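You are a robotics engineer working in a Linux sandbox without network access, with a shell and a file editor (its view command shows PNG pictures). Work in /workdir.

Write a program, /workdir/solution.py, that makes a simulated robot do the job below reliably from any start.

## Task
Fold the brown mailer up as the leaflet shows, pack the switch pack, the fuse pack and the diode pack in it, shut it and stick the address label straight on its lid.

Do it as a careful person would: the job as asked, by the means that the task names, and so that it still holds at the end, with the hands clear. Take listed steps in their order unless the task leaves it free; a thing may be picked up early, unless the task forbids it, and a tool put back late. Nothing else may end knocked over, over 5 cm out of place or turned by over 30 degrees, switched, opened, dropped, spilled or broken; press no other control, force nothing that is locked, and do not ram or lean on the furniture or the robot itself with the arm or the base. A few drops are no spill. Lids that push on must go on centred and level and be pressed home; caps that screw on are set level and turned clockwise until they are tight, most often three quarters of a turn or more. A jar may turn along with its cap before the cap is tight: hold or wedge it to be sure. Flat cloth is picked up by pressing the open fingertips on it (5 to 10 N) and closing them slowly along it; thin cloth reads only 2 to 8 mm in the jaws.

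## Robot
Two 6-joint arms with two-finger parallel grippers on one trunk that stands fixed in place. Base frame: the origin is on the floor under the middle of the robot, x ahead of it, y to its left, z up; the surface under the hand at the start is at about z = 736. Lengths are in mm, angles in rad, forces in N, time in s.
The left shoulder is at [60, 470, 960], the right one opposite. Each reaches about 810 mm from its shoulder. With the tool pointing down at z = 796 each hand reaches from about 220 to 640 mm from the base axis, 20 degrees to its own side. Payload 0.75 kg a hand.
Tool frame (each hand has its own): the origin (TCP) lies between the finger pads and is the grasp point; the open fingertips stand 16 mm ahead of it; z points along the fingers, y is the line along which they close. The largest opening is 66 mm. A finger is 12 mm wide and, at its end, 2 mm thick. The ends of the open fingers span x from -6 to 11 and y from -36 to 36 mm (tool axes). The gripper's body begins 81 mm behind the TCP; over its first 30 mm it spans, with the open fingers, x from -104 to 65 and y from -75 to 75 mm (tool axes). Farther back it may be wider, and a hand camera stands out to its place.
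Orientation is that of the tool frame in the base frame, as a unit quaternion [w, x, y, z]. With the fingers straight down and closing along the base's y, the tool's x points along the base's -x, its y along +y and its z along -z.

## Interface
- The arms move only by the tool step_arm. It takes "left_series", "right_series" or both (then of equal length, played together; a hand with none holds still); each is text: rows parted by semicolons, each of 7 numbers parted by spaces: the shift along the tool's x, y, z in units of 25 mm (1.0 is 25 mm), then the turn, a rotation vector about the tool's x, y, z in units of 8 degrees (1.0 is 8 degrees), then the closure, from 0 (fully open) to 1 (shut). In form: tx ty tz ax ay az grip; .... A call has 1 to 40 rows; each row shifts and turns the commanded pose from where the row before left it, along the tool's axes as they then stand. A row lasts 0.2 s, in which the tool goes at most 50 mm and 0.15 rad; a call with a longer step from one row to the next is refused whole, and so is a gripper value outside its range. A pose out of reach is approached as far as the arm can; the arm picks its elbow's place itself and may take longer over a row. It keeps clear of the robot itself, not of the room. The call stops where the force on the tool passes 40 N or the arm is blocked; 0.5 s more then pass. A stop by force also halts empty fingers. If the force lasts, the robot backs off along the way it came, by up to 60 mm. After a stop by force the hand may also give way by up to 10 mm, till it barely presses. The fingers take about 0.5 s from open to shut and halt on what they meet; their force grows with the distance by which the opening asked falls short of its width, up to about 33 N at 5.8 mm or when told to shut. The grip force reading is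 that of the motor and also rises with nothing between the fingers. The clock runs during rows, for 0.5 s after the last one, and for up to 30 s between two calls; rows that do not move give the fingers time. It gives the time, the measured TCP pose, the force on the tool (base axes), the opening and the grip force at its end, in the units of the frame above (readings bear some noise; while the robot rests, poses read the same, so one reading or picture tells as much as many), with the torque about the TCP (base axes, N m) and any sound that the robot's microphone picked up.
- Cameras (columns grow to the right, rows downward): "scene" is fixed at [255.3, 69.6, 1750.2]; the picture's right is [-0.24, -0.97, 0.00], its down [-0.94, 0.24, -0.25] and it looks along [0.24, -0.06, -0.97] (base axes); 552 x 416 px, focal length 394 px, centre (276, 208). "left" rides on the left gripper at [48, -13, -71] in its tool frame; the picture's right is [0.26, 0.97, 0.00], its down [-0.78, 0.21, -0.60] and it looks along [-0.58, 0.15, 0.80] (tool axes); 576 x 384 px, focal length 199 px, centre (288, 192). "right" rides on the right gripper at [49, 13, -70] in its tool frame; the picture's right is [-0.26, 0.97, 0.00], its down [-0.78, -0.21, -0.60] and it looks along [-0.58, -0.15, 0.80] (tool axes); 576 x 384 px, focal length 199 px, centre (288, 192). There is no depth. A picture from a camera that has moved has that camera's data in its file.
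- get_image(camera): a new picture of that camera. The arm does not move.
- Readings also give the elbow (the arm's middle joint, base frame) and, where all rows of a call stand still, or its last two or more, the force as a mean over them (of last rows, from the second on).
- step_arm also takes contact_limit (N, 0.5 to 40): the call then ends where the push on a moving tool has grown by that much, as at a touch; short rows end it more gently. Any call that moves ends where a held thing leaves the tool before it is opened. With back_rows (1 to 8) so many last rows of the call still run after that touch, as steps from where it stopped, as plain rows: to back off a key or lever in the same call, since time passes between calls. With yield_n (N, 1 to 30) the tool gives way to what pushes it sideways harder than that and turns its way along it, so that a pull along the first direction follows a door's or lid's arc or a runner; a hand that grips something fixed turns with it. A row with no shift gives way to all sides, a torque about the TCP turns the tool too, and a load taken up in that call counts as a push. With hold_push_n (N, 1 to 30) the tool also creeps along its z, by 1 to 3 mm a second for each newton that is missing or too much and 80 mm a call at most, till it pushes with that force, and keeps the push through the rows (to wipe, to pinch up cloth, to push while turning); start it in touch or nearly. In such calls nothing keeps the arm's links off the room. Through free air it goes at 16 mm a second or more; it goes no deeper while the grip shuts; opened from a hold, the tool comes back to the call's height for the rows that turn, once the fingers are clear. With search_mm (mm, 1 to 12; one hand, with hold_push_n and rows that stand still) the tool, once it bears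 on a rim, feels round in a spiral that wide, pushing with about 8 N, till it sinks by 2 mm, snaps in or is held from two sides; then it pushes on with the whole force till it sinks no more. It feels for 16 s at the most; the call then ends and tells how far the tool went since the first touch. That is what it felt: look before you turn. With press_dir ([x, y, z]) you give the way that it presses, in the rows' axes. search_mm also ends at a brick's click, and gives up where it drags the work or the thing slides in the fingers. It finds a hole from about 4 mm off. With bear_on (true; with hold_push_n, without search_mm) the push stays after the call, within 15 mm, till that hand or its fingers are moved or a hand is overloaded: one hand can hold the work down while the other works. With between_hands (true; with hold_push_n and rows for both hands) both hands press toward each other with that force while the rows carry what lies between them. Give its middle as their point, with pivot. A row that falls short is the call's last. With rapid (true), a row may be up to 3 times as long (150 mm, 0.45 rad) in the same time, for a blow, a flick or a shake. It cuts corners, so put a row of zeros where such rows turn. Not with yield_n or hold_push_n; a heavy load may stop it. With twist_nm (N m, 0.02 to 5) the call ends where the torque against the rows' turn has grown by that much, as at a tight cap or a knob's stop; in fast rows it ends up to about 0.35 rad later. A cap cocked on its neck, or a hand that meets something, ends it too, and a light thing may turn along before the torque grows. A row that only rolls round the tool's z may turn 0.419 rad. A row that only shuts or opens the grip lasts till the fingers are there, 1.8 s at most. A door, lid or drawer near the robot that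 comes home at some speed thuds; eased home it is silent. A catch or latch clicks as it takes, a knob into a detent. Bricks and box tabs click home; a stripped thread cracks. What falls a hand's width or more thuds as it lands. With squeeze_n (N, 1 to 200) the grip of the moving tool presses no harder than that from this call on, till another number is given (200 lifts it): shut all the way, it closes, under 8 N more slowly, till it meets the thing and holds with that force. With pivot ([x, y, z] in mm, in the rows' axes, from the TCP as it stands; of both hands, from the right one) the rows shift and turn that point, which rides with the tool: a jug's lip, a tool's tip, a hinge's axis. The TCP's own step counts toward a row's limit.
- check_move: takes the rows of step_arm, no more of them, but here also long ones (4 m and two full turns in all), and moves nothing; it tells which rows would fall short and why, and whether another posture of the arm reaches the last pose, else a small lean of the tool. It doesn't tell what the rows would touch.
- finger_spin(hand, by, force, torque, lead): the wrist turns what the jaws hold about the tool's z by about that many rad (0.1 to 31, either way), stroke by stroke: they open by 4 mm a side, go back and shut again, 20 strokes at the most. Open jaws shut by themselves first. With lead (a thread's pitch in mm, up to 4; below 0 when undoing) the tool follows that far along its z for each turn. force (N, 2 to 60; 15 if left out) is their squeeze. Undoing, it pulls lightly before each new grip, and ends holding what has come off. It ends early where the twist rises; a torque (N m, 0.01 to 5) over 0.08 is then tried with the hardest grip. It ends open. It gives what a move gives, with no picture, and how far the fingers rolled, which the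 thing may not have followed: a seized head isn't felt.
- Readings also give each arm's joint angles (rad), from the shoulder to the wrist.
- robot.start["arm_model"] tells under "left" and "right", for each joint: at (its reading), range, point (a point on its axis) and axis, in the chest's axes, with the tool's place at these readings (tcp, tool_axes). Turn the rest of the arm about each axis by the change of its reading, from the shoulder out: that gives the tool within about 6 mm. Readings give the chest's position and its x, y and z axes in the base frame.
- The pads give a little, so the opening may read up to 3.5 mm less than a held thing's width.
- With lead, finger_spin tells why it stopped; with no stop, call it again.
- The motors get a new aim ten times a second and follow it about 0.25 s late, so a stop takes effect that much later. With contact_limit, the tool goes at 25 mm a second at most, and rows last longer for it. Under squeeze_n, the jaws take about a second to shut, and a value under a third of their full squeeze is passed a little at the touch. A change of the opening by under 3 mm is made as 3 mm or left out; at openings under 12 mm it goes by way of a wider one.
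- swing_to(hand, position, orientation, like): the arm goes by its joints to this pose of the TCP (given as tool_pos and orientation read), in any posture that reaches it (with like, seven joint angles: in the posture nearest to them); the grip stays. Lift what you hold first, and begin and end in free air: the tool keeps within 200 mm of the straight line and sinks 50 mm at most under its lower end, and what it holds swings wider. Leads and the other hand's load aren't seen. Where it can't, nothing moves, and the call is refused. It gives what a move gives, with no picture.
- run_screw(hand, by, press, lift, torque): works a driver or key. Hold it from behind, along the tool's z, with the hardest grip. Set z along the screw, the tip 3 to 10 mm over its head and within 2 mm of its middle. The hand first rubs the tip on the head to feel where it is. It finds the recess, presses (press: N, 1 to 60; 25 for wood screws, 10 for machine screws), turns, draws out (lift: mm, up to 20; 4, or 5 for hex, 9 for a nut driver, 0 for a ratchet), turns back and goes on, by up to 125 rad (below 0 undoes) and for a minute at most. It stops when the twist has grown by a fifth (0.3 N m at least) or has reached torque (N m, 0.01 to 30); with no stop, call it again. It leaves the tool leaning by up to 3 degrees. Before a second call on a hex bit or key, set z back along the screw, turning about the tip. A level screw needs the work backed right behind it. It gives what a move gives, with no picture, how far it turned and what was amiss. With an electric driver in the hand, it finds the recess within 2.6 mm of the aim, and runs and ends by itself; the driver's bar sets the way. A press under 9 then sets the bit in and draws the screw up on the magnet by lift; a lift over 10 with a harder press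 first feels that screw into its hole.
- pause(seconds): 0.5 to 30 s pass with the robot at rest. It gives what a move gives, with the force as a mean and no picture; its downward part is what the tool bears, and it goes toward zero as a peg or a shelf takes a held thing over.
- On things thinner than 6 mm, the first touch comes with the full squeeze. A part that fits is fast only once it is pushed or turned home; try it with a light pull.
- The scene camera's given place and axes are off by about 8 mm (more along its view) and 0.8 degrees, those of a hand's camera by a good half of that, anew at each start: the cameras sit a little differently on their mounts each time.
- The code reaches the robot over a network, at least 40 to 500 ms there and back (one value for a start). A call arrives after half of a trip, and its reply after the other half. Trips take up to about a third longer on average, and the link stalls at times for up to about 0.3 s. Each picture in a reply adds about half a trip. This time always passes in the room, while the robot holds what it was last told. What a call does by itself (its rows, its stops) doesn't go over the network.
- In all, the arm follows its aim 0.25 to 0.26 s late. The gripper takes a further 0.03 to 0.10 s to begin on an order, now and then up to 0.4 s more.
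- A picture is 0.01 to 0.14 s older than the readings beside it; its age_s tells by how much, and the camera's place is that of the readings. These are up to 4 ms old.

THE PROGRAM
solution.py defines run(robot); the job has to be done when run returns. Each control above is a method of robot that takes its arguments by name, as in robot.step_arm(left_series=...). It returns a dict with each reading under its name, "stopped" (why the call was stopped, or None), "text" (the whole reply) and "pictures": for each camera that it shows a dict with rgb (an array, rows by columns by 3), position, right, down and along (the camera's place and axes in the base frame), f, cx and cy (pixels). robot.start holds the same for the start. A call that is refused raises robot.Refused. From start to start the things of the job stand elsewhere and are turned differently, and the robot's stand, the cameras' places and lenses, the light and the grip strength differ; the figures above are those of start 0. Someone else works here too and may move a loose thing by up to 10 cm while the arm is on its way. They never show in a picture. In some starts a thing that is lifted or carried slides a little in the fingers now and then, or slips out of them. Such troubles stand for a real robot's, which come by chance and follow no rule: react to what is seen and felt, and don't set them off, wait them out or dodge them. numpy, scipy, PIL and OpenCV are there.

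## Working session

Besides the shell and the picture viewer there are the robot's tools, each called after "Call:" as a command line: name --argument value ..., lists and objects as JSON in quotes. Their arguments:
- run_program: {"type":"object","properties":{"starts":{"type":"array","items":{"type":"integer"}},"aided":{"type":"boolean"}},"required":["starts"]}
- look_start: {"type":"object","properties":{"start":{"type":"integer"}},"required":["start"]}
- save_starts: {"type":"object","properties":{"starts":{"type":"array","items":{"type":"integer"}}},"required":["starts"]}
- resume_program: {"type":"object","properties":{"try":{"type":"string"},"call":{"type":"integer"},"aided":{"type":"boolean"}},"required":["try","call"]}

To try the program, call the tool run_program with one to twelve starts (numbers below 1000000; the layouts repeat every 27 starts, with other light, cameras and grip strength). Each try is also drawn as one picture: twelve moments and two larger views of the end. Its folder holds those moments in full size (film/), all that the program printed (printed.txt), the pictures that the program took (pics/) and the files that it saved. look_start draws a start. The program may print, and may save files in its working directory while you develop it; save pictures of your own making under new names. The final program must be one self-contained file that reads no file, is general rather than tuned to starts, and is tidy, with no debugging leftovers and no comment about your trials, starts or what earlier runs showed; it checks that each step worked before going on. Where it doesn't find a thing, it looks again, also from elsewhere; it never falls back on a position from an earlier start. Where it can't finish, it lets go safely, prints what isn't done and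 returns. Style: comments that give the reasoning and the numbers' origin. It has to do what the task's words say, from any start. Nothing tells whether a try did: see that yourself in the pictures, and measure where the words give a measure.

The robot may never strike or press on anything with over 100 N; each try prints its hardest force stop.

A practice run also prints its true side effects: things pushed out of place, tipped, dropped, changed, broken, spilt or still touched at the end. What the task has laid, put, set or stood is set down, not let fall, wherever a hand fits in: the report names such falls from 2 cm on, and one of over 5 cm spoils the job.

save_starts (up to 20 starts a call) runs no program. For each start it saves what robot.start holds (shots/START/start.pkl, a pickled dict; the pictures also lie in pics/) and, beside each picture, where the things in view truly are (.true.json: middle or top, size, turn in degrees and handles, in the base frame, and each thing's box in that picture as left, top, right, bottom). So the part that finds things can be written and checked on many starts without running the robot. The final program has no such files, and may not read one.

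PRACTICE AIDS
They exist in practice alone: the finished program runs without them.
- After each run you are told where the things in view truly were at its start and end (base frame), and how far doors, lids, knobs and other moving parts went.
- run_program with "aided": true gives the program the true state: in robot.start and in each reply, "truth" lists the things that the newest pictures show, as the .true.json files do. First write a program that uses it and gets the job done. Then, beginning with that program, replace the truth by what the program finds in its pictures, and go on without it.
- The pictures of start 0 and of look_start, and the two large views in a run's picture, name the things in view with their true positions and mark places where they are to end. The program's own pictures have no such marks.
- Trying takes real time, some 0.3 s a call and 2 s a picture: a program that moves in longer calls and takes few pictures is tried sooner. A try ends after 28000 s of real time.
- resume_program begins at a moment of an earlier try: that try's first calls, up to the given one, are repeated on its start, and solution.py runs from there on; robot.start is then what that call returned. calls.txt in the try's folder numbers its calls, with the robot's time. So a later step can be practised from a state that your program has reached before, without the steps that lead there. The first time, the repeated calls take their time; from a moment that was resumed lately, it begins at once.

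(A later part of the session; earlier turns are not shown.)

View /workdir/v/s.png

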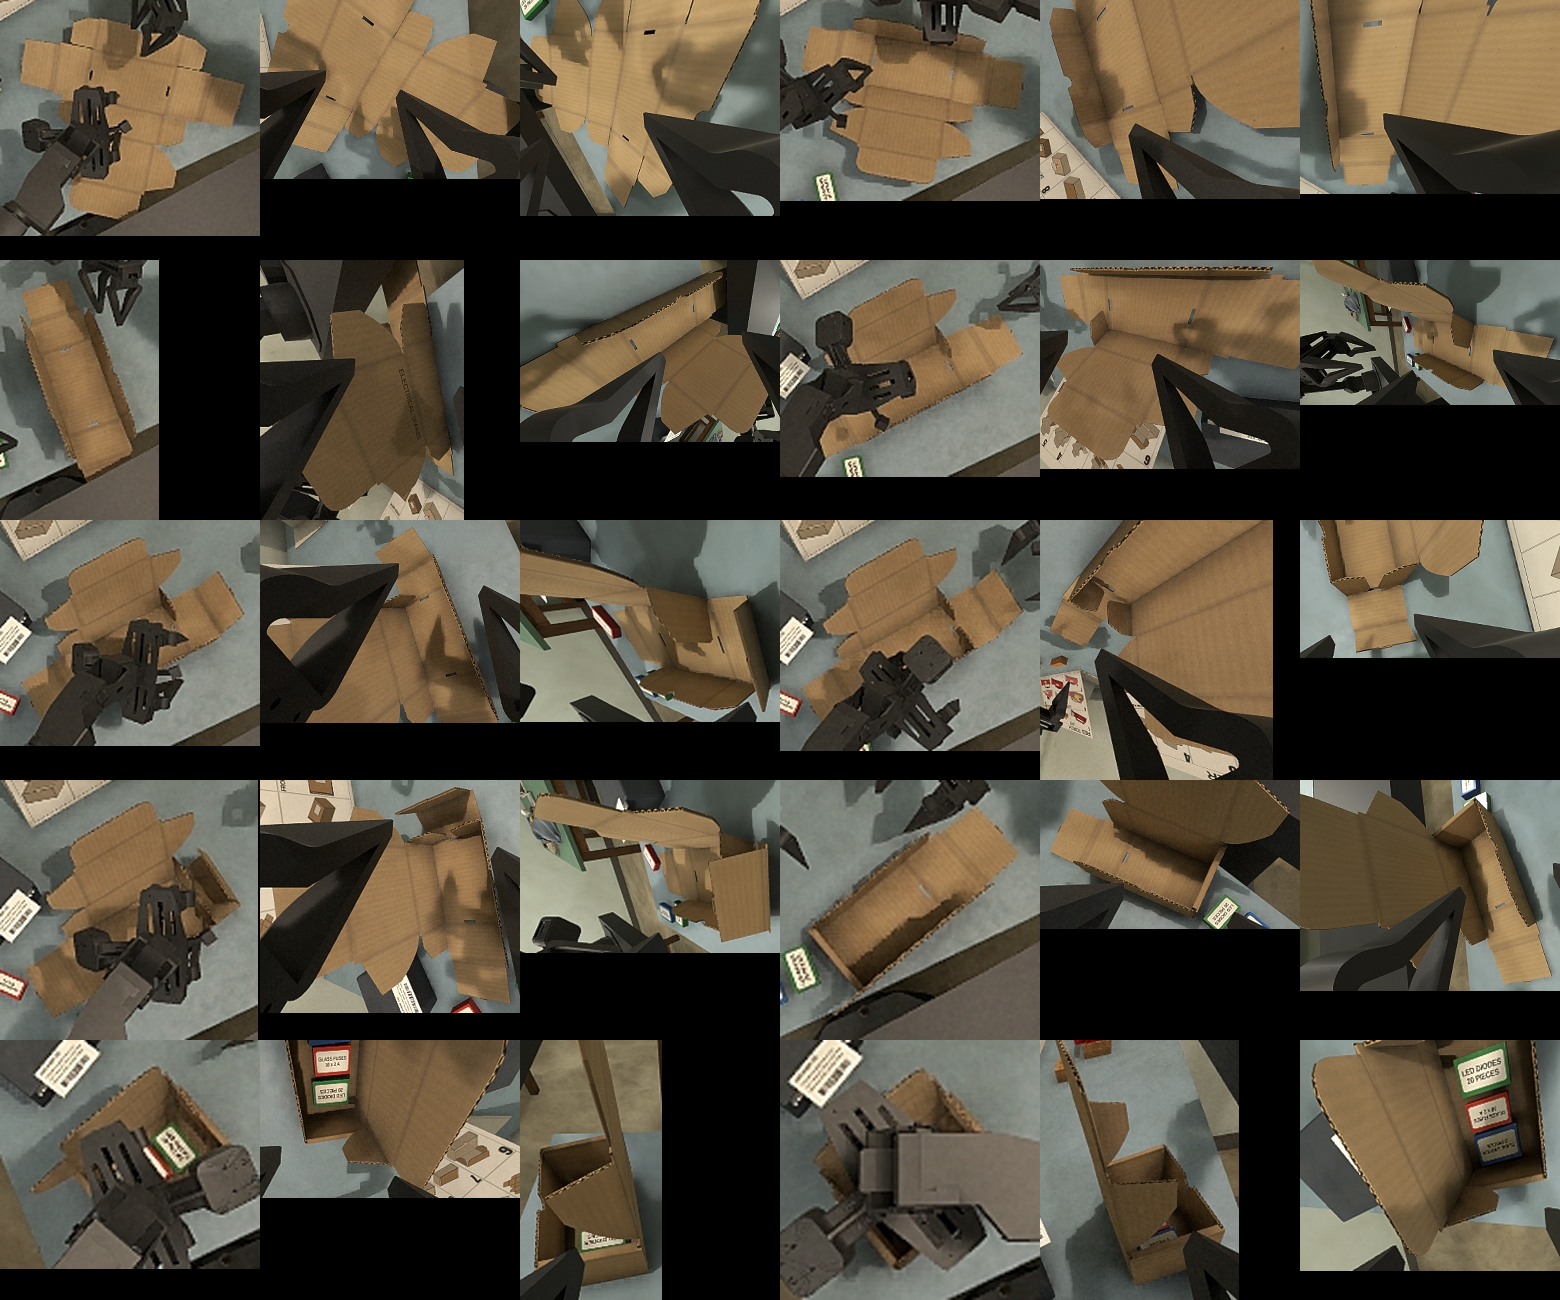

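```bash
cd /workdir && cat > dev/v1.py <<'E'
from looks import *
import time
nb=panel_at(EDGE_POINT+0.8*EDGE_NORMAL); PAR=np.array([NAMES.index(PANELS[n].parent) if PANELS[n].parent else -2 for n in NAMES]+[-2])
EDGE_HINGE=np.where(PAR[EDGE_PANEL]==nb,EDGE_PANEL,np.where(PAR[nb]==EDGE_PANEL,nb,-1))
def prep(v,s=0.9):
    L=np.log(v.rgb+0.15); gx,gy=(cv2.Sobel(L,-1,*d,scale=1/8) for d in((1,0),(0,1)))
    v.J=cv2.GaussianBlur(np.dstack([(a*b).mean(2) for a,b in((gx,gx),(gx,gy),(gy,gy))]),(0,0),s)
    v.dark=cv2.dilate(((v.grey<0.5)&(v.warmth<0.4)&~v.table).astype(np.uint8),np.ones((1,1)))
def rims(view,M):
    bent=np.array([*M.angles.values(),90])[EDGE_HINGE]>30
    frames=M.frames[EDGE_PANEL[bent]]
    middle,out,face=apply(frames,EDGE_POINT[bent]),rotate(frames,EDGE_NORMAL[bent]),frames[:,:3,2]
    px=view.project(middle); t=view.project(middle+4*np.cross(face,out))-px
    _,cov=M.cast(view.eye,middle-out)
    keep=(cov>-3)&(px>3).all(1)&(px<2*view.centre-3).all(1)
    return px[keep],t[keep],EDGE_PANEL[bent][keep],EDGE_HINGE[bent][keep]
def samp(im,px): return cv2.remap(im,px[None].astype(np.float32),None,cv2.INTER_LINEAR)[0]
def feats(v,M):
    px,t,pan,h=rims(v,M)
    if not len(px): return np.zeros((0,7))
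    u=unit(t); J=samp(v.J,px); al=J[:,0]*u[:,0]**2+2*J[:,1]*u[:,0]*u[:,1]+J[:,2]*u[:,1]**2; ac=J[:,0]+J[:,2]-al
    n=u[:,::-1]*[1,-1]; c=v.card.astype(np.float32); s=samp(c,px+4*n)+samp(c,px-4*n)
    return np.c_[np.sqrt(np.maximum(ac,0)),np.sqrt(np.maximum(al,0)),s,pan,h,norm(t),np.full(len(px),v.name=='scene')]
if __name__=='__main__':
    T=[];W=[]; rng=np.random.default_rng(0)
    for r in (2,3,5,6,9):
        for o in looks(f'101_start{r}'):
            if not o['inspect']: continue
            V=views(o); M,_=fit_mailer(V,Mailer(*o['true']))
            for v in V:
                prep(v); T.append(feats(v,M)); W.append(feats(v,M.at(M.pose@lying(*rng.normal(0,14,2),0,rng.normal(0,20)))))
    T=np.vstack(T);W=np.vstack(W); np.set_printoptions(suppress=True,precision=1,linewidth=200)
    eb=[0,.006,.012,.02,.03,.045,.07,.1,1]; rb=[0,.7,1,1.5,2.5,4,99]
    for nm,f in(('card-card cut hand',lambda X:(X[:,2]>1.5)&(X[:,4]<0)&(X[:,6]==0)),('card-card crease hand',lambda X:(X[:,2]>1.5)&(X[:,4]>=0)&(X[:,6]==0)),('card-card cut scene',lambda X:(X[:,2]>1.5)&(X[:,4]<0)&(X[:,6]==1)),('card-other',lambda X:abs(X[:,2]-1)<.5)):
        H=[np.histogram2d(X[f(X),0],X[f(X),0]/(X[f(X),1]+1e-5),[eb,rb])[0]+1 for X in(T,W)]; print(nm,H[0].sum()); H=[h/h.sum() for h in H]
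        print(np.c_[np.log(H[0]/H[1]),100*H[0].sum(1),100*H[1].sum(1)])
E
cd dev && time python3 v1.py
```

```text
card-card cut hand 9740.0
[[-7.  -5.  -3.6 -2.9 -1.5  0.6  0.2 18.6]
 [-4.2 -3.2 -3.2 -3.  -2.3 -1.8  1.4 37.9]
 [-2.3 -1.5 -1.7 -1.7 -1.  -1.7  3.5 18.5]
 [-0.9 -0.2 -0.4 -0.3 -0.3  0.   6.2  8.8]
 [-0.7  0.2  0.7  0.7  1.   1.2 10.1  5.3]
 [-0.   0.8  0.9  1.   1.5  2.2 14.9  4.2]
 [ 0.4  0.9  1.4  1.5  1.9  2.6 16.6  2.9]
 [ 0.8  1.2  2.2  2.3  2.4  3.2 47.2  3.7]]
card-card crease hand 14426.0
[[-6.  -5.7 -5.  -3.1  0.1  0.1  0.   8.5]
 [-4.4 -4.4 -3.4 -3.3 -3.2 -1.7  0.6 27.1]
 [-3.1 -2.7 -1.9 -1.2 -1.  -1.2  4.6 23.7]
 [-1.3 -1.1 -0.8 -0.5  0.   0.5 10.5 15.2]
 [-1.1 -0.9 -0.4  0.2  0.7  1.6 17.7 10.2]
 [-0.7 -0.3 -0.5  0.3  1.4  2.2 22.   6.6]
 [-0.7 -1.  -0.6  0.5  1.   2.8 17.4  3.6]
 [-1.2 -0.9 -0.8 -0.1  0.2  2.7 27.2  5. ]]
card-card cut scene 5162.0
[[-6.  -5.3 -4.3 -2.7 -0.9  0.5  0.1 13.3]
 [-3.9 -3.2 -3.7 -3.7 -2.2 -1.1  0.9 31. ]
 [-2.4 -1.3 -1.2 -1.4 -1.4 -1.9  4.  18. ]
 [-1.1 -0.4 -0.3 -0.6 -0.9 -1.8  6.8 12.9]
 [ 0.   0.5  0.5  0.3  0.3  0.3 11.4  8.1]
 [ 0.2  1.   1.5  1.1  1.5  2.1 26.   7.1]
 [ 0.4  0.8  1.3  1.6  1.3  2.4 22.8  5. ]
 [ 0.6  0.6  1.1  1.6  1.8  2.4 28.   4.6]]
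card-other 62376.0
[[-4.2 -1.8 -2.2 -1.8 -1.8 -1.1  0.   0.2]
 [-4.2 -4.6 -3.  -3.1 -2.6 -1.8  0.1  2.2]
 [-3.6 -3.1 -2.7 -2.6 -2.5 -1.9  0.3  5.7]
 [-2.7 -2.3 -2.1 -2.1 -2.1 -1.7  1.   9.1]
 [-2.  -1.8 -1.7 -1.6 -1.4 -1.   3.3 15.2]
 [-1.3 -0.9 -0.6 -0.4  0.2  1.2 24.9 21.4]
 [-1.1 -0.6 -0.3 -0.1  0.2  1.  20.9 16.5]
 [-1.  -0.7 -0.1  0.   0.3  1.1 49.5 29.7]]
real	0m10.950s
user	0m10.615s
sys	0m0.128s
```

```bash
cd /workdir && cat > dev/v2.py <<'E'
from v1 import *
def prep2(v):
    prep(v); v.kind=np.dstack([v.card,v.table]).astype(np.float32)
def likeness(v,M):
    px,t,pan,h=rims(v,M)
    if not len(px): return 0.
    u=unit(t); J=samp(v.J,px); al=np.maximum(J[:,0]*u[:,0]**2+2*J[:,1]*u[:,0]*u[:,1]+J[:,2]*u[:,1]**2,1e-8); ac=np.maximum(J[:,0]+J[:,2]-al,1e-8)
    n=u[:,::-1]*[1,-1]; card,table=(samp(v.kind,px+4*n)+samp(v.kind,px-4*n)).T
    llr=0.9*np.log(np.clip(ac/np.where(card>1.5,.03,.05)**2,.03,np.where(card>1.5,5,1.5)))+0.4*np.log(np.clip(ac/al/4,.12,6))
    llr=np.where(card>.5,llr,np.where(table>.5,np.minimum(llr,0),0))
    cell=(px//4)@[1,1000]; _,inv,c=np.unique(cell,return_inverse=True,return_counts=True)
    return (llr/c[inv]).sum()
def scan(V,M,name,vals): return np.array([[likeness(v,m) for v in V] for m in (M.bent({name:a}) for a in vals)])
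KEY={'tip blank up':['front wall'],'fold front wall':['front wall','back wall'],'fold back wall':['back wall','lid'],'crease tuck flap':['tuck','lid'],'shut lid':['lid']}
for s in SIDES:
    KEY.update({f'fold {s} back ear':[f'{s} back ear','back wall'],f'fold {s} front ear':[f'{s} front ear','front wall'],f'crease {s} wall top':[f'{s} wall top'],f'set {s} side up':side_panels(s),f'roll {s} side in':[f'{s} outer wall',f'{s} inner wall'],f'fold {s} wing':[f'{s} wing']})
if __name__=='__main__':
    R={}; t0=time.time(); k=0
    for r in (2,3,5,6,9):
        for o in looks(f'101_start{r}'):
            if not o['inspect'] or o['step'] not in KEY: continue
            V=views(o); M,_=fit_mailer(V,Mailer(*o['true'])); [prep2(v) for v in V]
            for name in KEY[o['step']]:
                a=np.arange(-6,110,2.); s=scan(V,M,name,a).sum(1); k+=len(a); d=a-M.angles[name]
                R.setdefault((o['step'].replace('right ','').replace('left ',''),SHORT[name].lstrip('RL')),[]).append(f'{d[s.argmax()]:.0f}/{s[abs(d)<4].max()-s[abs(d)>10].max():.0f}')
    for n,v in R.items(): print(*n,*v)
    print((time.time()-t0)/k)
E
cd dev && OMP_NUM_THREADS=1 python3 v2.py
```

```text
tip blank up F 3/218 1/262 1/192 3/176 2/280
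fold front wall F 1/195 1/180 2/135 3/230 1/209
fold front wall B 0/225 1/432 1/275 0/232 1/291
fold back wall B -0/412 -0/238 -0/573 -0/511 1/593 -1/487 1/542
fold back wall lid -1/305 1/234 1/482 1/144 1/283 1/300 1/249
fold back ear Be -3/123 2/37 -2/77 1/41 -1/99 3/66 -1/58 1/31 -6/69 -1/53
fold back ear B -1/693 0/496 0/495 -0/413 0/563 -0/431 -0/480 0/373 -0/453 -0/563
crease wall top t -3/170 -0/93 1/213 1/128 1/89 -2/59 2/89 0/67 0/159 -0/83
fold front ear Fe -2/60 -4/49 1/69 -0/55 -0/79 -2/73 1/62 -3/47 -1/64 -3/12
fold front ear F -1/191 1/167 1/175 1/209 2/114 -3/151 1/176 3/203 1/224 1/115
set side up o -0/325 1/376 -1/377 -1/303 0/263
set side up t 4/89 3/134 -2/149 -2/69 2/122
set side up i -4/100 2/160 -2/159 -2/80 2/108
roll side in o 0/159 0/258 2/119 0/220 0/240 0/202 2/125 0/288 0/250 0/326
roll side in i -1/5 -5/-1 -4/33 -2/56 1/46 -10/-23 -4/43 -9/-8 -1/23 -6/7
fold wing w -1/81 -0/64 1/85 -1/82
crease tuck flap tuck 3/73 -2/76
crease tuck flap lid 1/70 -1/174
shut lid lid -1/193
0.004351171619724352
```

```bash
cd /workdir; cat /tmp/all.txt; wc -l src/*.py; ls dev
```

```text
    24 src/00_head.py
    99 src/10_geometry.py
   164 src/20_mailer.py
    92 src/30_kinematics.py
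   236 src/35_arms.py
   192 src/40_vision.py
   165 src/50_room.py
   350 src/55_strokes.py
   201 src/58_planning.py
   189 src/60_bench.py
   169 src/65_handling.py
   141 src/70_folding.py
   127 src/75_packing.py
   140 src/80_fetching.py
    84 src/90_job.py
  2373 total
__pycache__
aid.py
base.py
cal1.pkl
cal1.py
cal2.py
cal3.py
cal4.pkl
cal4.py
cal5.py
col.py
ed.py
half.npy
hooks.py
lg.py
looks.py
lp.py
mkrooms.py
mock.py
mot.py
moved.py
opts.py
rect0.py
rect1.py
resume.txt
sheet.py
st.py
st2.py
st3.py
st4.py
st5.py
t1.pkl
t1.py
t10.py
t11.py
t12.py
t2.py
t3.py
t4.py
t5.py
t6.py
t7.py
t8.py
t9.py
t_pick.py
t_pick2.py
tr.py
tr2.py
tr3.py
tr4.py
util.py
v1.py
v2.py
ways.py
why.py
words.py
x_back.py
x_cal.py
x_creep.py
x_job.py
x_label.py
x_lag.py
x_lid.py
x_lock.py
x_one.py
x_pack.py
x_park.py
x_pry.py
x_scoop.py
x_see.py
x_slow.py
```

```bash
cd /workdir; cat src/20_mailer.py src/40_vision.py
```

```text
# ---------------------------------------------------------------------------
# The mailer
# ---------------------------------------------------------------------------
# Its frame lies on the table under the middle of the bottom, with x along the
# long side and y toward the lid.  The outlines are the die-cut shape of the
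# flat blank in that frame.  Hinges lie halfway up the card, and their angles
# count from flat (0) toward the finished box (90).

CARD = 3.0
MID = CARD / 2
BOX_HEIGHT = 65.0
SIDES, ENDS = {'right': 1, 'left': -1}, {'back': 1, 'front': -1}

def opposite(side):
    return 'left' if side == 'right' else 'right'


Panel = namedtuple('Panel', 'parent hinge outward outline')


def mirrored(half):
    return half + [(-x, y) for x, y in half[::-1] if x]


def die_cut():
    panels = {}

    def add(name, parent, hinge, outward, outline, flip=(1, 1)):
        outline = np.array(outline, float) * flip
        if cv2.contourArea(outline.astype(np.float32), True) < 0:
            outline = outline[::-1]
        panels[name] = Panel(parent, np.r_[np.multiply(hinge, flip), MID],
                             np.r_[np.multiply(outward, flip), 0.0], outline)

    # The bottom's angle is how far the mailer is tipped up about its back edge.
    add('bottom', None, (0, 51.5), (0, -1), mirrored([(83.2, -51.5), (83.2, 51.5)]))
    add('front wall', 'bottom', (0, -51.5), (0, -1),
        mirrored([(0, -103.3), (7.5, -106.2), (11.3, -114.3), (80, -114.3), (80, -51.5)]))
    add('back wall', 'bottom', (0, 51.5), (0, 1), mirrored([(80, 51.5), (80, 114.5)]))
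    add('lid', 'back wall', (0, 114.5), (0, 1), mirrored([(72.3, 114.5), (72.3, 213.8)]))
    add('tuck', 'lid', (0, 213.8), (0, 1),
        mirrored([(67.5, 213.8), (67.5, 251), (64.9, 261), (57.5, 268.3), (47.5, 271)]))
    for side, sx in SIDES.items():
        for end, sy in ENDS.items():
            add(f'{side} {end} ear', f'{end} wall', (80, 83), (1, 0),
                [(80, 54.8), (124.5, 54.8), (127.5, 58), (127.5, 96.5), (102.5, 111.2), (80, 112.5)], (sx, sy))
        add(f'{side} outer wall', 'bottom', (83.2, 0), (1, 0),
            [(83.2, -53), (146.4, -53), (146.4, 53), (83.2, 53)], (sx, 1))
        add(f'{side} wall top', f'{side} outer wall', (146.4, 0), (1, 0),
            [(146.4, -49.5), (153, -49.5), (153, 49.5), (146.4, 49.5)], (sx, 1))
        add(f'{side} inner wall', f'{side} wall top', (153, 0), (1, 0),
            [(153, -49), (215, -46), (215, 46), (153, 49)], (sx, 1))
        add(f'{side} wing', 'lid', (72.3, 163), (1, 0),
            [(72.3, 116.9), (88, 121.3), (98, 127), (112.3, 140.6), (125.9, 159.4), (125.9, 188.9),
             (72.3, 208.3)], (sx, 1))
    return panels


PANELS = die_cut()
NAMES = list(PANELS)


def hinge_axis(name):
    return np.cross(PANELS[name].outward, Z)


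def carried_by(name):
    """The panel and all that hang on it."""
    return [name] + [n for child in NAMES if PANELS[child].parent == name for n in carried_by(child)]


def edge_samples(spacing=4.0):
    """Points along every panel's outline: their panel, place and outward normal."""
    rows = []
    for index, panel in enumerate(PANELS.values()):
        for a, b in zip(panel.outline, np.roll(panel.outline, -1, 0)):
            count = int(norm(b - a) / spacing)
            along = unit(b - a)
            rows += [[index, *(a + (b - a) * (k + 1) / (count + 1)), MID, along[1], -along[0], 0]
                     for k in range(count)]
    rows = np.array(rows)
    return rows[:, 0].astype(int), rows[:, 1:4], rows[:, 4:]


def panel_chart(scale=2, reach=280):
    """A function that tells which panel a point of the flat blank is on (-1: none)."""
    chart = np.zeros((2 * reach * scale,) * 2, np.uint8)
    for index, panel in enumerate(PANELS.values()):
        cv2.fillPoly(chart, [np.rint((panel.outline + reach) * scale).astype(np.int32)], index + 1)

    def lookup(points):
        cell = np.clip(np.rint((points[..., :2] + reach) * scale), 0, len(chart) - 1).astype(int)
        return chart[cell[..., 1], cell[..., 0]].astype(int) - 1
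    return lookup


def hull_sides(outline):
    """The outward normals of a convex hull's sides, and a point on each."""
    hull = cv2.convexHull(outline.astype(np.float32))[:, 0]
    hull = np.c_[hull, np.zeros(len(hull))]
    return unit(np.cross(np.roll(hull, -1, 0) - hull, Z)), hull


EDGE_PANEL, EDGE_POINT, EDGE_NORMAL = edge_samples()
panel_at = panel_chart()
PANEL_SIDES = {name: hull_sides(panel.outline) for name, panel in PANELS.items()}


class Mailer:
    """Where the mailer lies and how far each of its hinges is bent."""

    def __init__(self, pose=np.eye(4), angles=None):
        self.pose = pose
        self.angles = {**dict.fromkeys(NAMES, 0.0), **(angles or {})}
        self.frame = {None: pose}
        for name, panel in PANELS.items():
            self.frame[name] = self.frame[panel.parent] @ turn(hinge_axis(name), self.angles[name], panel.hinge)
        self.frames = np.array([self.frame[name] for name in NAMES])

    def at(self, pose):
        return Mailer(pose, self.angles)

    def bent(self, angles):
        return Mailer(self.pose, {**self.angles, **dict(angles)})

    def slope(self, name):
        """The sum of the hinges' angles from the bottom out to this panel."""
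        return self.angles[name] + self.slope(PANELS[name].parent) if name else 0.0

    def locked(self, side):
        """Whether this side's wall is rolled in all the way."""
        return self.slope(f'{side} inner wall') > 255

    @property
    def shut(self):
        return self.slope('lid') > 176

    def corners(self, name):
        outline = PANELS[name].outline
        return apply(self.frame[name], np.c_[outline, np.full(len(outline), MID)])

    def cast(self, eye, points):
        """For rays from the eye through the points: the first panel hit (-1: none)
        and how far behind the point that is."""
        back = inverse(self.frames)
        start = apply(back, eye)[:, None]
        ray = (points - eye) @ self.frames[:, :3, :3]
        share = (MID - start[..., 2]) / np.where(abs(ray[..., 2]) < 1e-9, 1e-9, ray[..., 2])
        hit = panel_at(start + share[..., None] * ray) == np.arange(len(NAMES))[:, None]
        share = np.where(hit & (share > 0), share, np.inf)
        first = share.min(0)
        return np.where(first < np.inf, share.argmin(0), -1), (first - 1) * norm(points - eye)

    def distance(self, points, names=NAMES):
        """From each point to the nearest of these panels; it comes out a little short off their corners."""
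        flat = np.ascontiguousarray(points.reshape(-1, 3).T, np.float32)
        nearest = np.full(flat.shape[1], np.inf, np.float32)
        for name in names:
            normals, corners = PANEL_SIDES[name]
            normals = rotate(self.frame[name], np.vstack([Z, normals]))
            offsets = dot(normals, apply(self.frame[name], np.vstack([MID * Z, corners])))
            beyond = np.float32(normals) @ flat - np.float32(offsets)[:, None]
            nearest = np.minimum(nearest, np.maximum(abs(beyond[0]) - MID, 0) ** 2 + beyond[1:].max(0, initial=0) ** 2)
        return np.sqrt(nearest).reshape(points.shape[:-1])
# ---------------------------------------------------------------------------
# Seeing the mailer
# ---------------------------------------------------------------------------


def camera_pose(picture):
    axes = Rotation.from_matrix(np.c_[picture['right'], picture['down'], picture['along']])
    return pose_of(axes.as_matrix(), picture['position'])


def table_colour(picture):
    """The table is the coldest large surface in the room; it serves as the grey card."""
    rgb = cv2.GaussianBlur(np.asarray(picture['rgb'], np.float32), (0, 0), 1.5).reshape(-1, 3)
    rgb = rgb[rgb.min(1) > 55]
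    warmth = np.log(rgb[:, 0] / rgb[:, 2])
    usual = np.percentile(warmth, 6)
    for _ in range(3):
        like = abs(warmth - usual) < 0.05
        usual = np.median(warmth[like])
    return np.median(rgb[like], 0)


class View:
    """A picture, the pose of its camera and what its colours mean.
    Colours are divided by the table's, which takes out the camera's cast."""

    def __init__(self, picture, pose, table):
        self.pose = pose
        self.focal = picture['f']
        self.centre = np.array([picture['cx'], picture['cy']]) - 0.5
        self.rgb = cv2.GaussianBlur(np.asarray(picture['rgb'], np.float32), (0, 0), 0.6) / table
        self.grey = self.rgb.mean(2)
        red, green, blue = np.moveaxis(np.log(cv2.GaussianBlur(self.rgb, (0, 0), 0.6) + 0.02), 2, 0)
        # Colour ratios hardly change in shadow.  Warmth is 0 for the table, 0.12 for
        # the feeder, 0.22 for the robot, 0.5 for the floor and 0.63 for the card.
        self.warmth, self.tint = red - blue, green - (red + blue) / 2
        self.card = (abs(self.warmth - 0.7) < 0.2) & (abs(self.tint - 0.03) < 0.08) & (self.grey > 0.2)
        self.table = (abs(self.warmth) < 0.11) & (abs(self.tint) < 0.07) & (self.grey > 0.4)
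        # This mix is zero on card however it is lit, and 1 on the table.  Being linear,
        # it has its steepest slope right on a blurred edge, which a ratio would not.
        self.not_card = (self.rgb[..., 2] - 0.52 * self.rgb[..., 0]) / 0.48

    @property
    def eye(self):
        return self.pose[:3, 3]

    def project(self, points):
        local = (points - self.eye) @ self.pose[:3, :3]
        return self.centre + self.focal * local[..., :2] / np.maximum(local[..., 2:], 1e-3)

    def ground(self, pixels, height):
        """Where the rays through these pixels reach that height."""
        pixels = (np.asarray(pixels, float) - self.centre) / self.focal
        ray = rotate(self.pose, np.concatenate([pixels, np.ones_like(pixels[..., :1])], -1))
        return self.eye + ray * (height - self.eye[2]) / np.minimum(ray[..., 2:], -1e-3)

    def sample(self, image, pixels, outside=0.0):
        return ndimage.map_coordinates(np.asarray(image, np.float32), [pixels[..., 1], pixels[..., 0]],
                                       order=1, cval=outside)


Edges = namedtuple('Edges', 'panel point pixel normal slope behind')


def visible_edges(view, mailer):
    """The panels' edges that the view should show.

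    normal points out of the panel in the picture, slope is how the edge moves
    along it (px per mm) when its point moves, behind is the panel that shows
    beyond the edge (-1: none).
    """
    frames = mailer.frames[EDGE_PANEL]
    middle, out, face = apply(frames, EDGE_POINT), rotate(frames, EDGE_NORMAL), frames[:, :3, 2]
    to_eye = unit(view.eye - middle)
    # Where the cut face shows, the outline is made by its far rim.
    point = middle - MID * face * np.sign(dot(face, to_eye) * dot(out, to_eye))[:, None]
    across = unit(np.cross(np.cross(face, out), to_eye))
    across *= np.sign(dot(across, out))[:, None]
    pixel = view.project(point)
    jacobian = np.stack([view.project(point + 0.01 * axis) - pixel for axis in (X, Y, Z)], -1) / 0.01
    tangent = unit(np.einsum('nij,nj->ni', jacobian, np.cross(face, out)))
    normal = tangent[:, ::-1] * [1, -1]
    slope = np.einsum('ni,nij->nj', normal, jacobian)
    sign = np.sign(dot(slope, across))[:, None]
    margin = MID + 2.5 / np.maximum(abs(dot(slope, across)), 0.05)
    _, covered = mailer.cast(view.eye, middle - out)
    behind, depth = mailer.cast(view.eye, middle + across * margin[:, None])
    keep = ((covered > -2) & (depth > -3 * margin) & (abs(dot(face, to_eye)) > 0.05)
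            & (pixel > 3).all(1) & (pixel < 2 * view.centre - 3).all(1) & (dot(to_eye, view.pose[:3, 2]) < -0.3))
    return Edges(*(a[keep] for a in (EDGE_PANEL, point, pixel, normal * sign, slope * sign, behind)))


def outline_offsets(view, mailer, reach):
    """The edges of card against table that are found within reach (px), and how far off they lie."""
    edges = visible_edges(view, mailer)
    edges = Edges(*(a[edges.behind < 0] for a in edges))
    steps = np.arange(-reach - 3, reach + 3.1, 0.5)
    line = edges.pixel[:, None] + edges.normal[:, None] * steps[:, None]
    value, card, table = (view.sample(image, line) for image in (view.not_card, view.card, view.table))
    rise = value[:, 8:-4] - value[:, 4:-8]
    proper = (card[:, :-12] + card[:, 2:-10] > 0.5) & (table[:, 12:] > 0.5)
    best = np.clip((rise * proper).argmax(1), 1, rise.shape[1] - 2)
    before, peak, after = (rise[np.arange(len(best)), best + k] for k in (-1, 0, 1))
    found = proper[np.arange(len(best)), best] & (peak > 0.12) & (peak >= np.maximum(before, after))
    offset = steps[6:-6][best] + 0.25 * (after - before) / np.maximum(2 * peak - before - after, 1e-6)
    return Edges(*(a[found] for a in edges)), offset[found]


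def edge_wrenches(edges, frame):
    """How far (px) each edge moves per unit of a twist given in this frame."""
    point, slope = apply(inverse(frame), edges.point), edges.slope @ frame[:3, :3]
    return np.c_[np.cross(point, slope), slope]


def robust_step(jacobian, offset, scale, stiffness, drift):
    """One least-squares step that heeds outliers little.  The unknowns are held
    to their first values by the stiffness matrix and have drifted from them."""
    step = np.zeros(len(drift))
    for _ in range(4):
        weight = 1 / (1 + ((offset - jacobian @ step) / scale) ** 2)
        information = jacobian.T @ (jacobian * weight[:, None])
        step = np.linalg.solve(information + stiffness, jacobian.T @ (weight * offset) - stiffness @ drift)
    return step, information


def fit_camera(view, mailer, reaches=(14, 10, 6, 4, 2, 2)):
    """Move the view's camera until the mailer's outline fits.  Gives the information
    matrix of the camera's twist and the number of edge points that fit."""
    stiffness = np.diag(np.repeat([0.05, 30.0], 3) ** -2)
    for reach in reaches:
        edges, offset = outline_offsets(view, mailer, reach)
        step, information = robust_step(-edge_wrenches(edges, view.pose), offset, reach / 5, stiffness, np.zeros(6))
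        view.pose = view.pose @ nudge(step)
    return information, (abs(offset) < 0.7).sum()


def best_match(view, evidence, draw, size, near, spread, yaws, cell, method):
    """Slide the templates draw(yaw, ticks), size wide, over a level plan of the evidence,
    within the spread of the point near.  Gives the best score and its pose."""
    half, slack = int(size / 2 / cell), int(spread / cell)
    ticks = cell * np.arange(-half - slack, half + slack + 1)
    pixels = view.project(near + np.stack(np.meshgrid(ticks, ticks, [0.0]), -1)[:, :, 0])
    plan = cv2.remap(evidence.astype(np.float32), np.clip(pixels, -9, 9999).astype(np.float32), None,
                     cv2.INTER_LINEAR)
    found = []
    for yaw in yaws:
        template = draw(yaw, ticks[slack:len(ticks) - slack]).astype(np.float32)
        _, score, _, corner = cv2.minMaxLoc(cv2.matchTemplate(plan, template, method))
        found.append((score, *ticks[np.add(corner, half)], yaw))
    score, x, y, yaw = max(found)
    return score, lying(near[0] + x, near[1] + y, near[2], yaw)


def search(view, mailer, spread, yaws, cell=5.0):
    """Find the mailer, in its present shape, by its silhouette.  Gives the score (up to 1) and the mailer."""
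    near = mailer.pose[:3, 3]

    def draw(yaw, ticks):
        trial = mailer.at(lying(*near, yaw))
        shape = np.zeros((len(ticks),) * 2, np.uint8)
        for name in NAMES:
            corners = (view.ground(view.project(trial.corners(name)), near[2]) - near)[:, :2]
            cv2.fillPoly(shape, [np.rint(np.clip((corners - ticks[0]) / cell, -999, 999)).astype(np.int32)], 1)
        # Card is expected inside the silhouette and table in a band round it.
        template = 2.0 * shape - cv2.dilate(shape, np.ones((9, 9)))
        return template / abs(template).sum()

    score, pose = best_match(view, 1.0 * view.card - view.table, draw, 660, near, spread, yaws, cell, cv2.TM_CCORR)
    return score, mailer.at(pose)


def fit_mailer(views, mailer, reaches=(8, 5, 3, 2)):
    """Refine where the mailer lies from its outline in these views.  Each camera may
    give a little, by what calibration leaves.  Also gives the number of edge points that fit."""
    sigma = np.r_[0.1, 20, 20, np.tile(np.repeat([0.003, 0.8], 3), len(views))]
    drift = np.zeros(len(sigma))
    for reach in reaches:
        rows, offsets = [], []
        for k, view in enumerate(views):
            edges, offset = outline_offsets(view, mailer, reach)
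            row = np.zeros((len(offset), len(sigma)))
            row[:, :3] = edge_wrenches(edges, mailer.pose)[:, 2:5]
            row[:, 3 + 6 * k:9 + 6 * k] = -edge_wrenches(edges, view.pose)
            rows.append(row)
            offsets.append(offset)
        offsets = np.concatenate(offsets)
        step, _ = robust_step(np.concatenate(rows), offsets, reach / 5, np.diag(sigma ** -2), drift)
        drift += step
        mailer = mailer.at(mailer.pose @ nudge(np.r_[0, 0, step[:3], 0]))
        for k, view in enumerate(views):
            view.pose = view.pose @ nudge(step[3 + 6 * k:9 + 6 * k])
    return mailer, (abs(offsets) < 0.7).sum()
```

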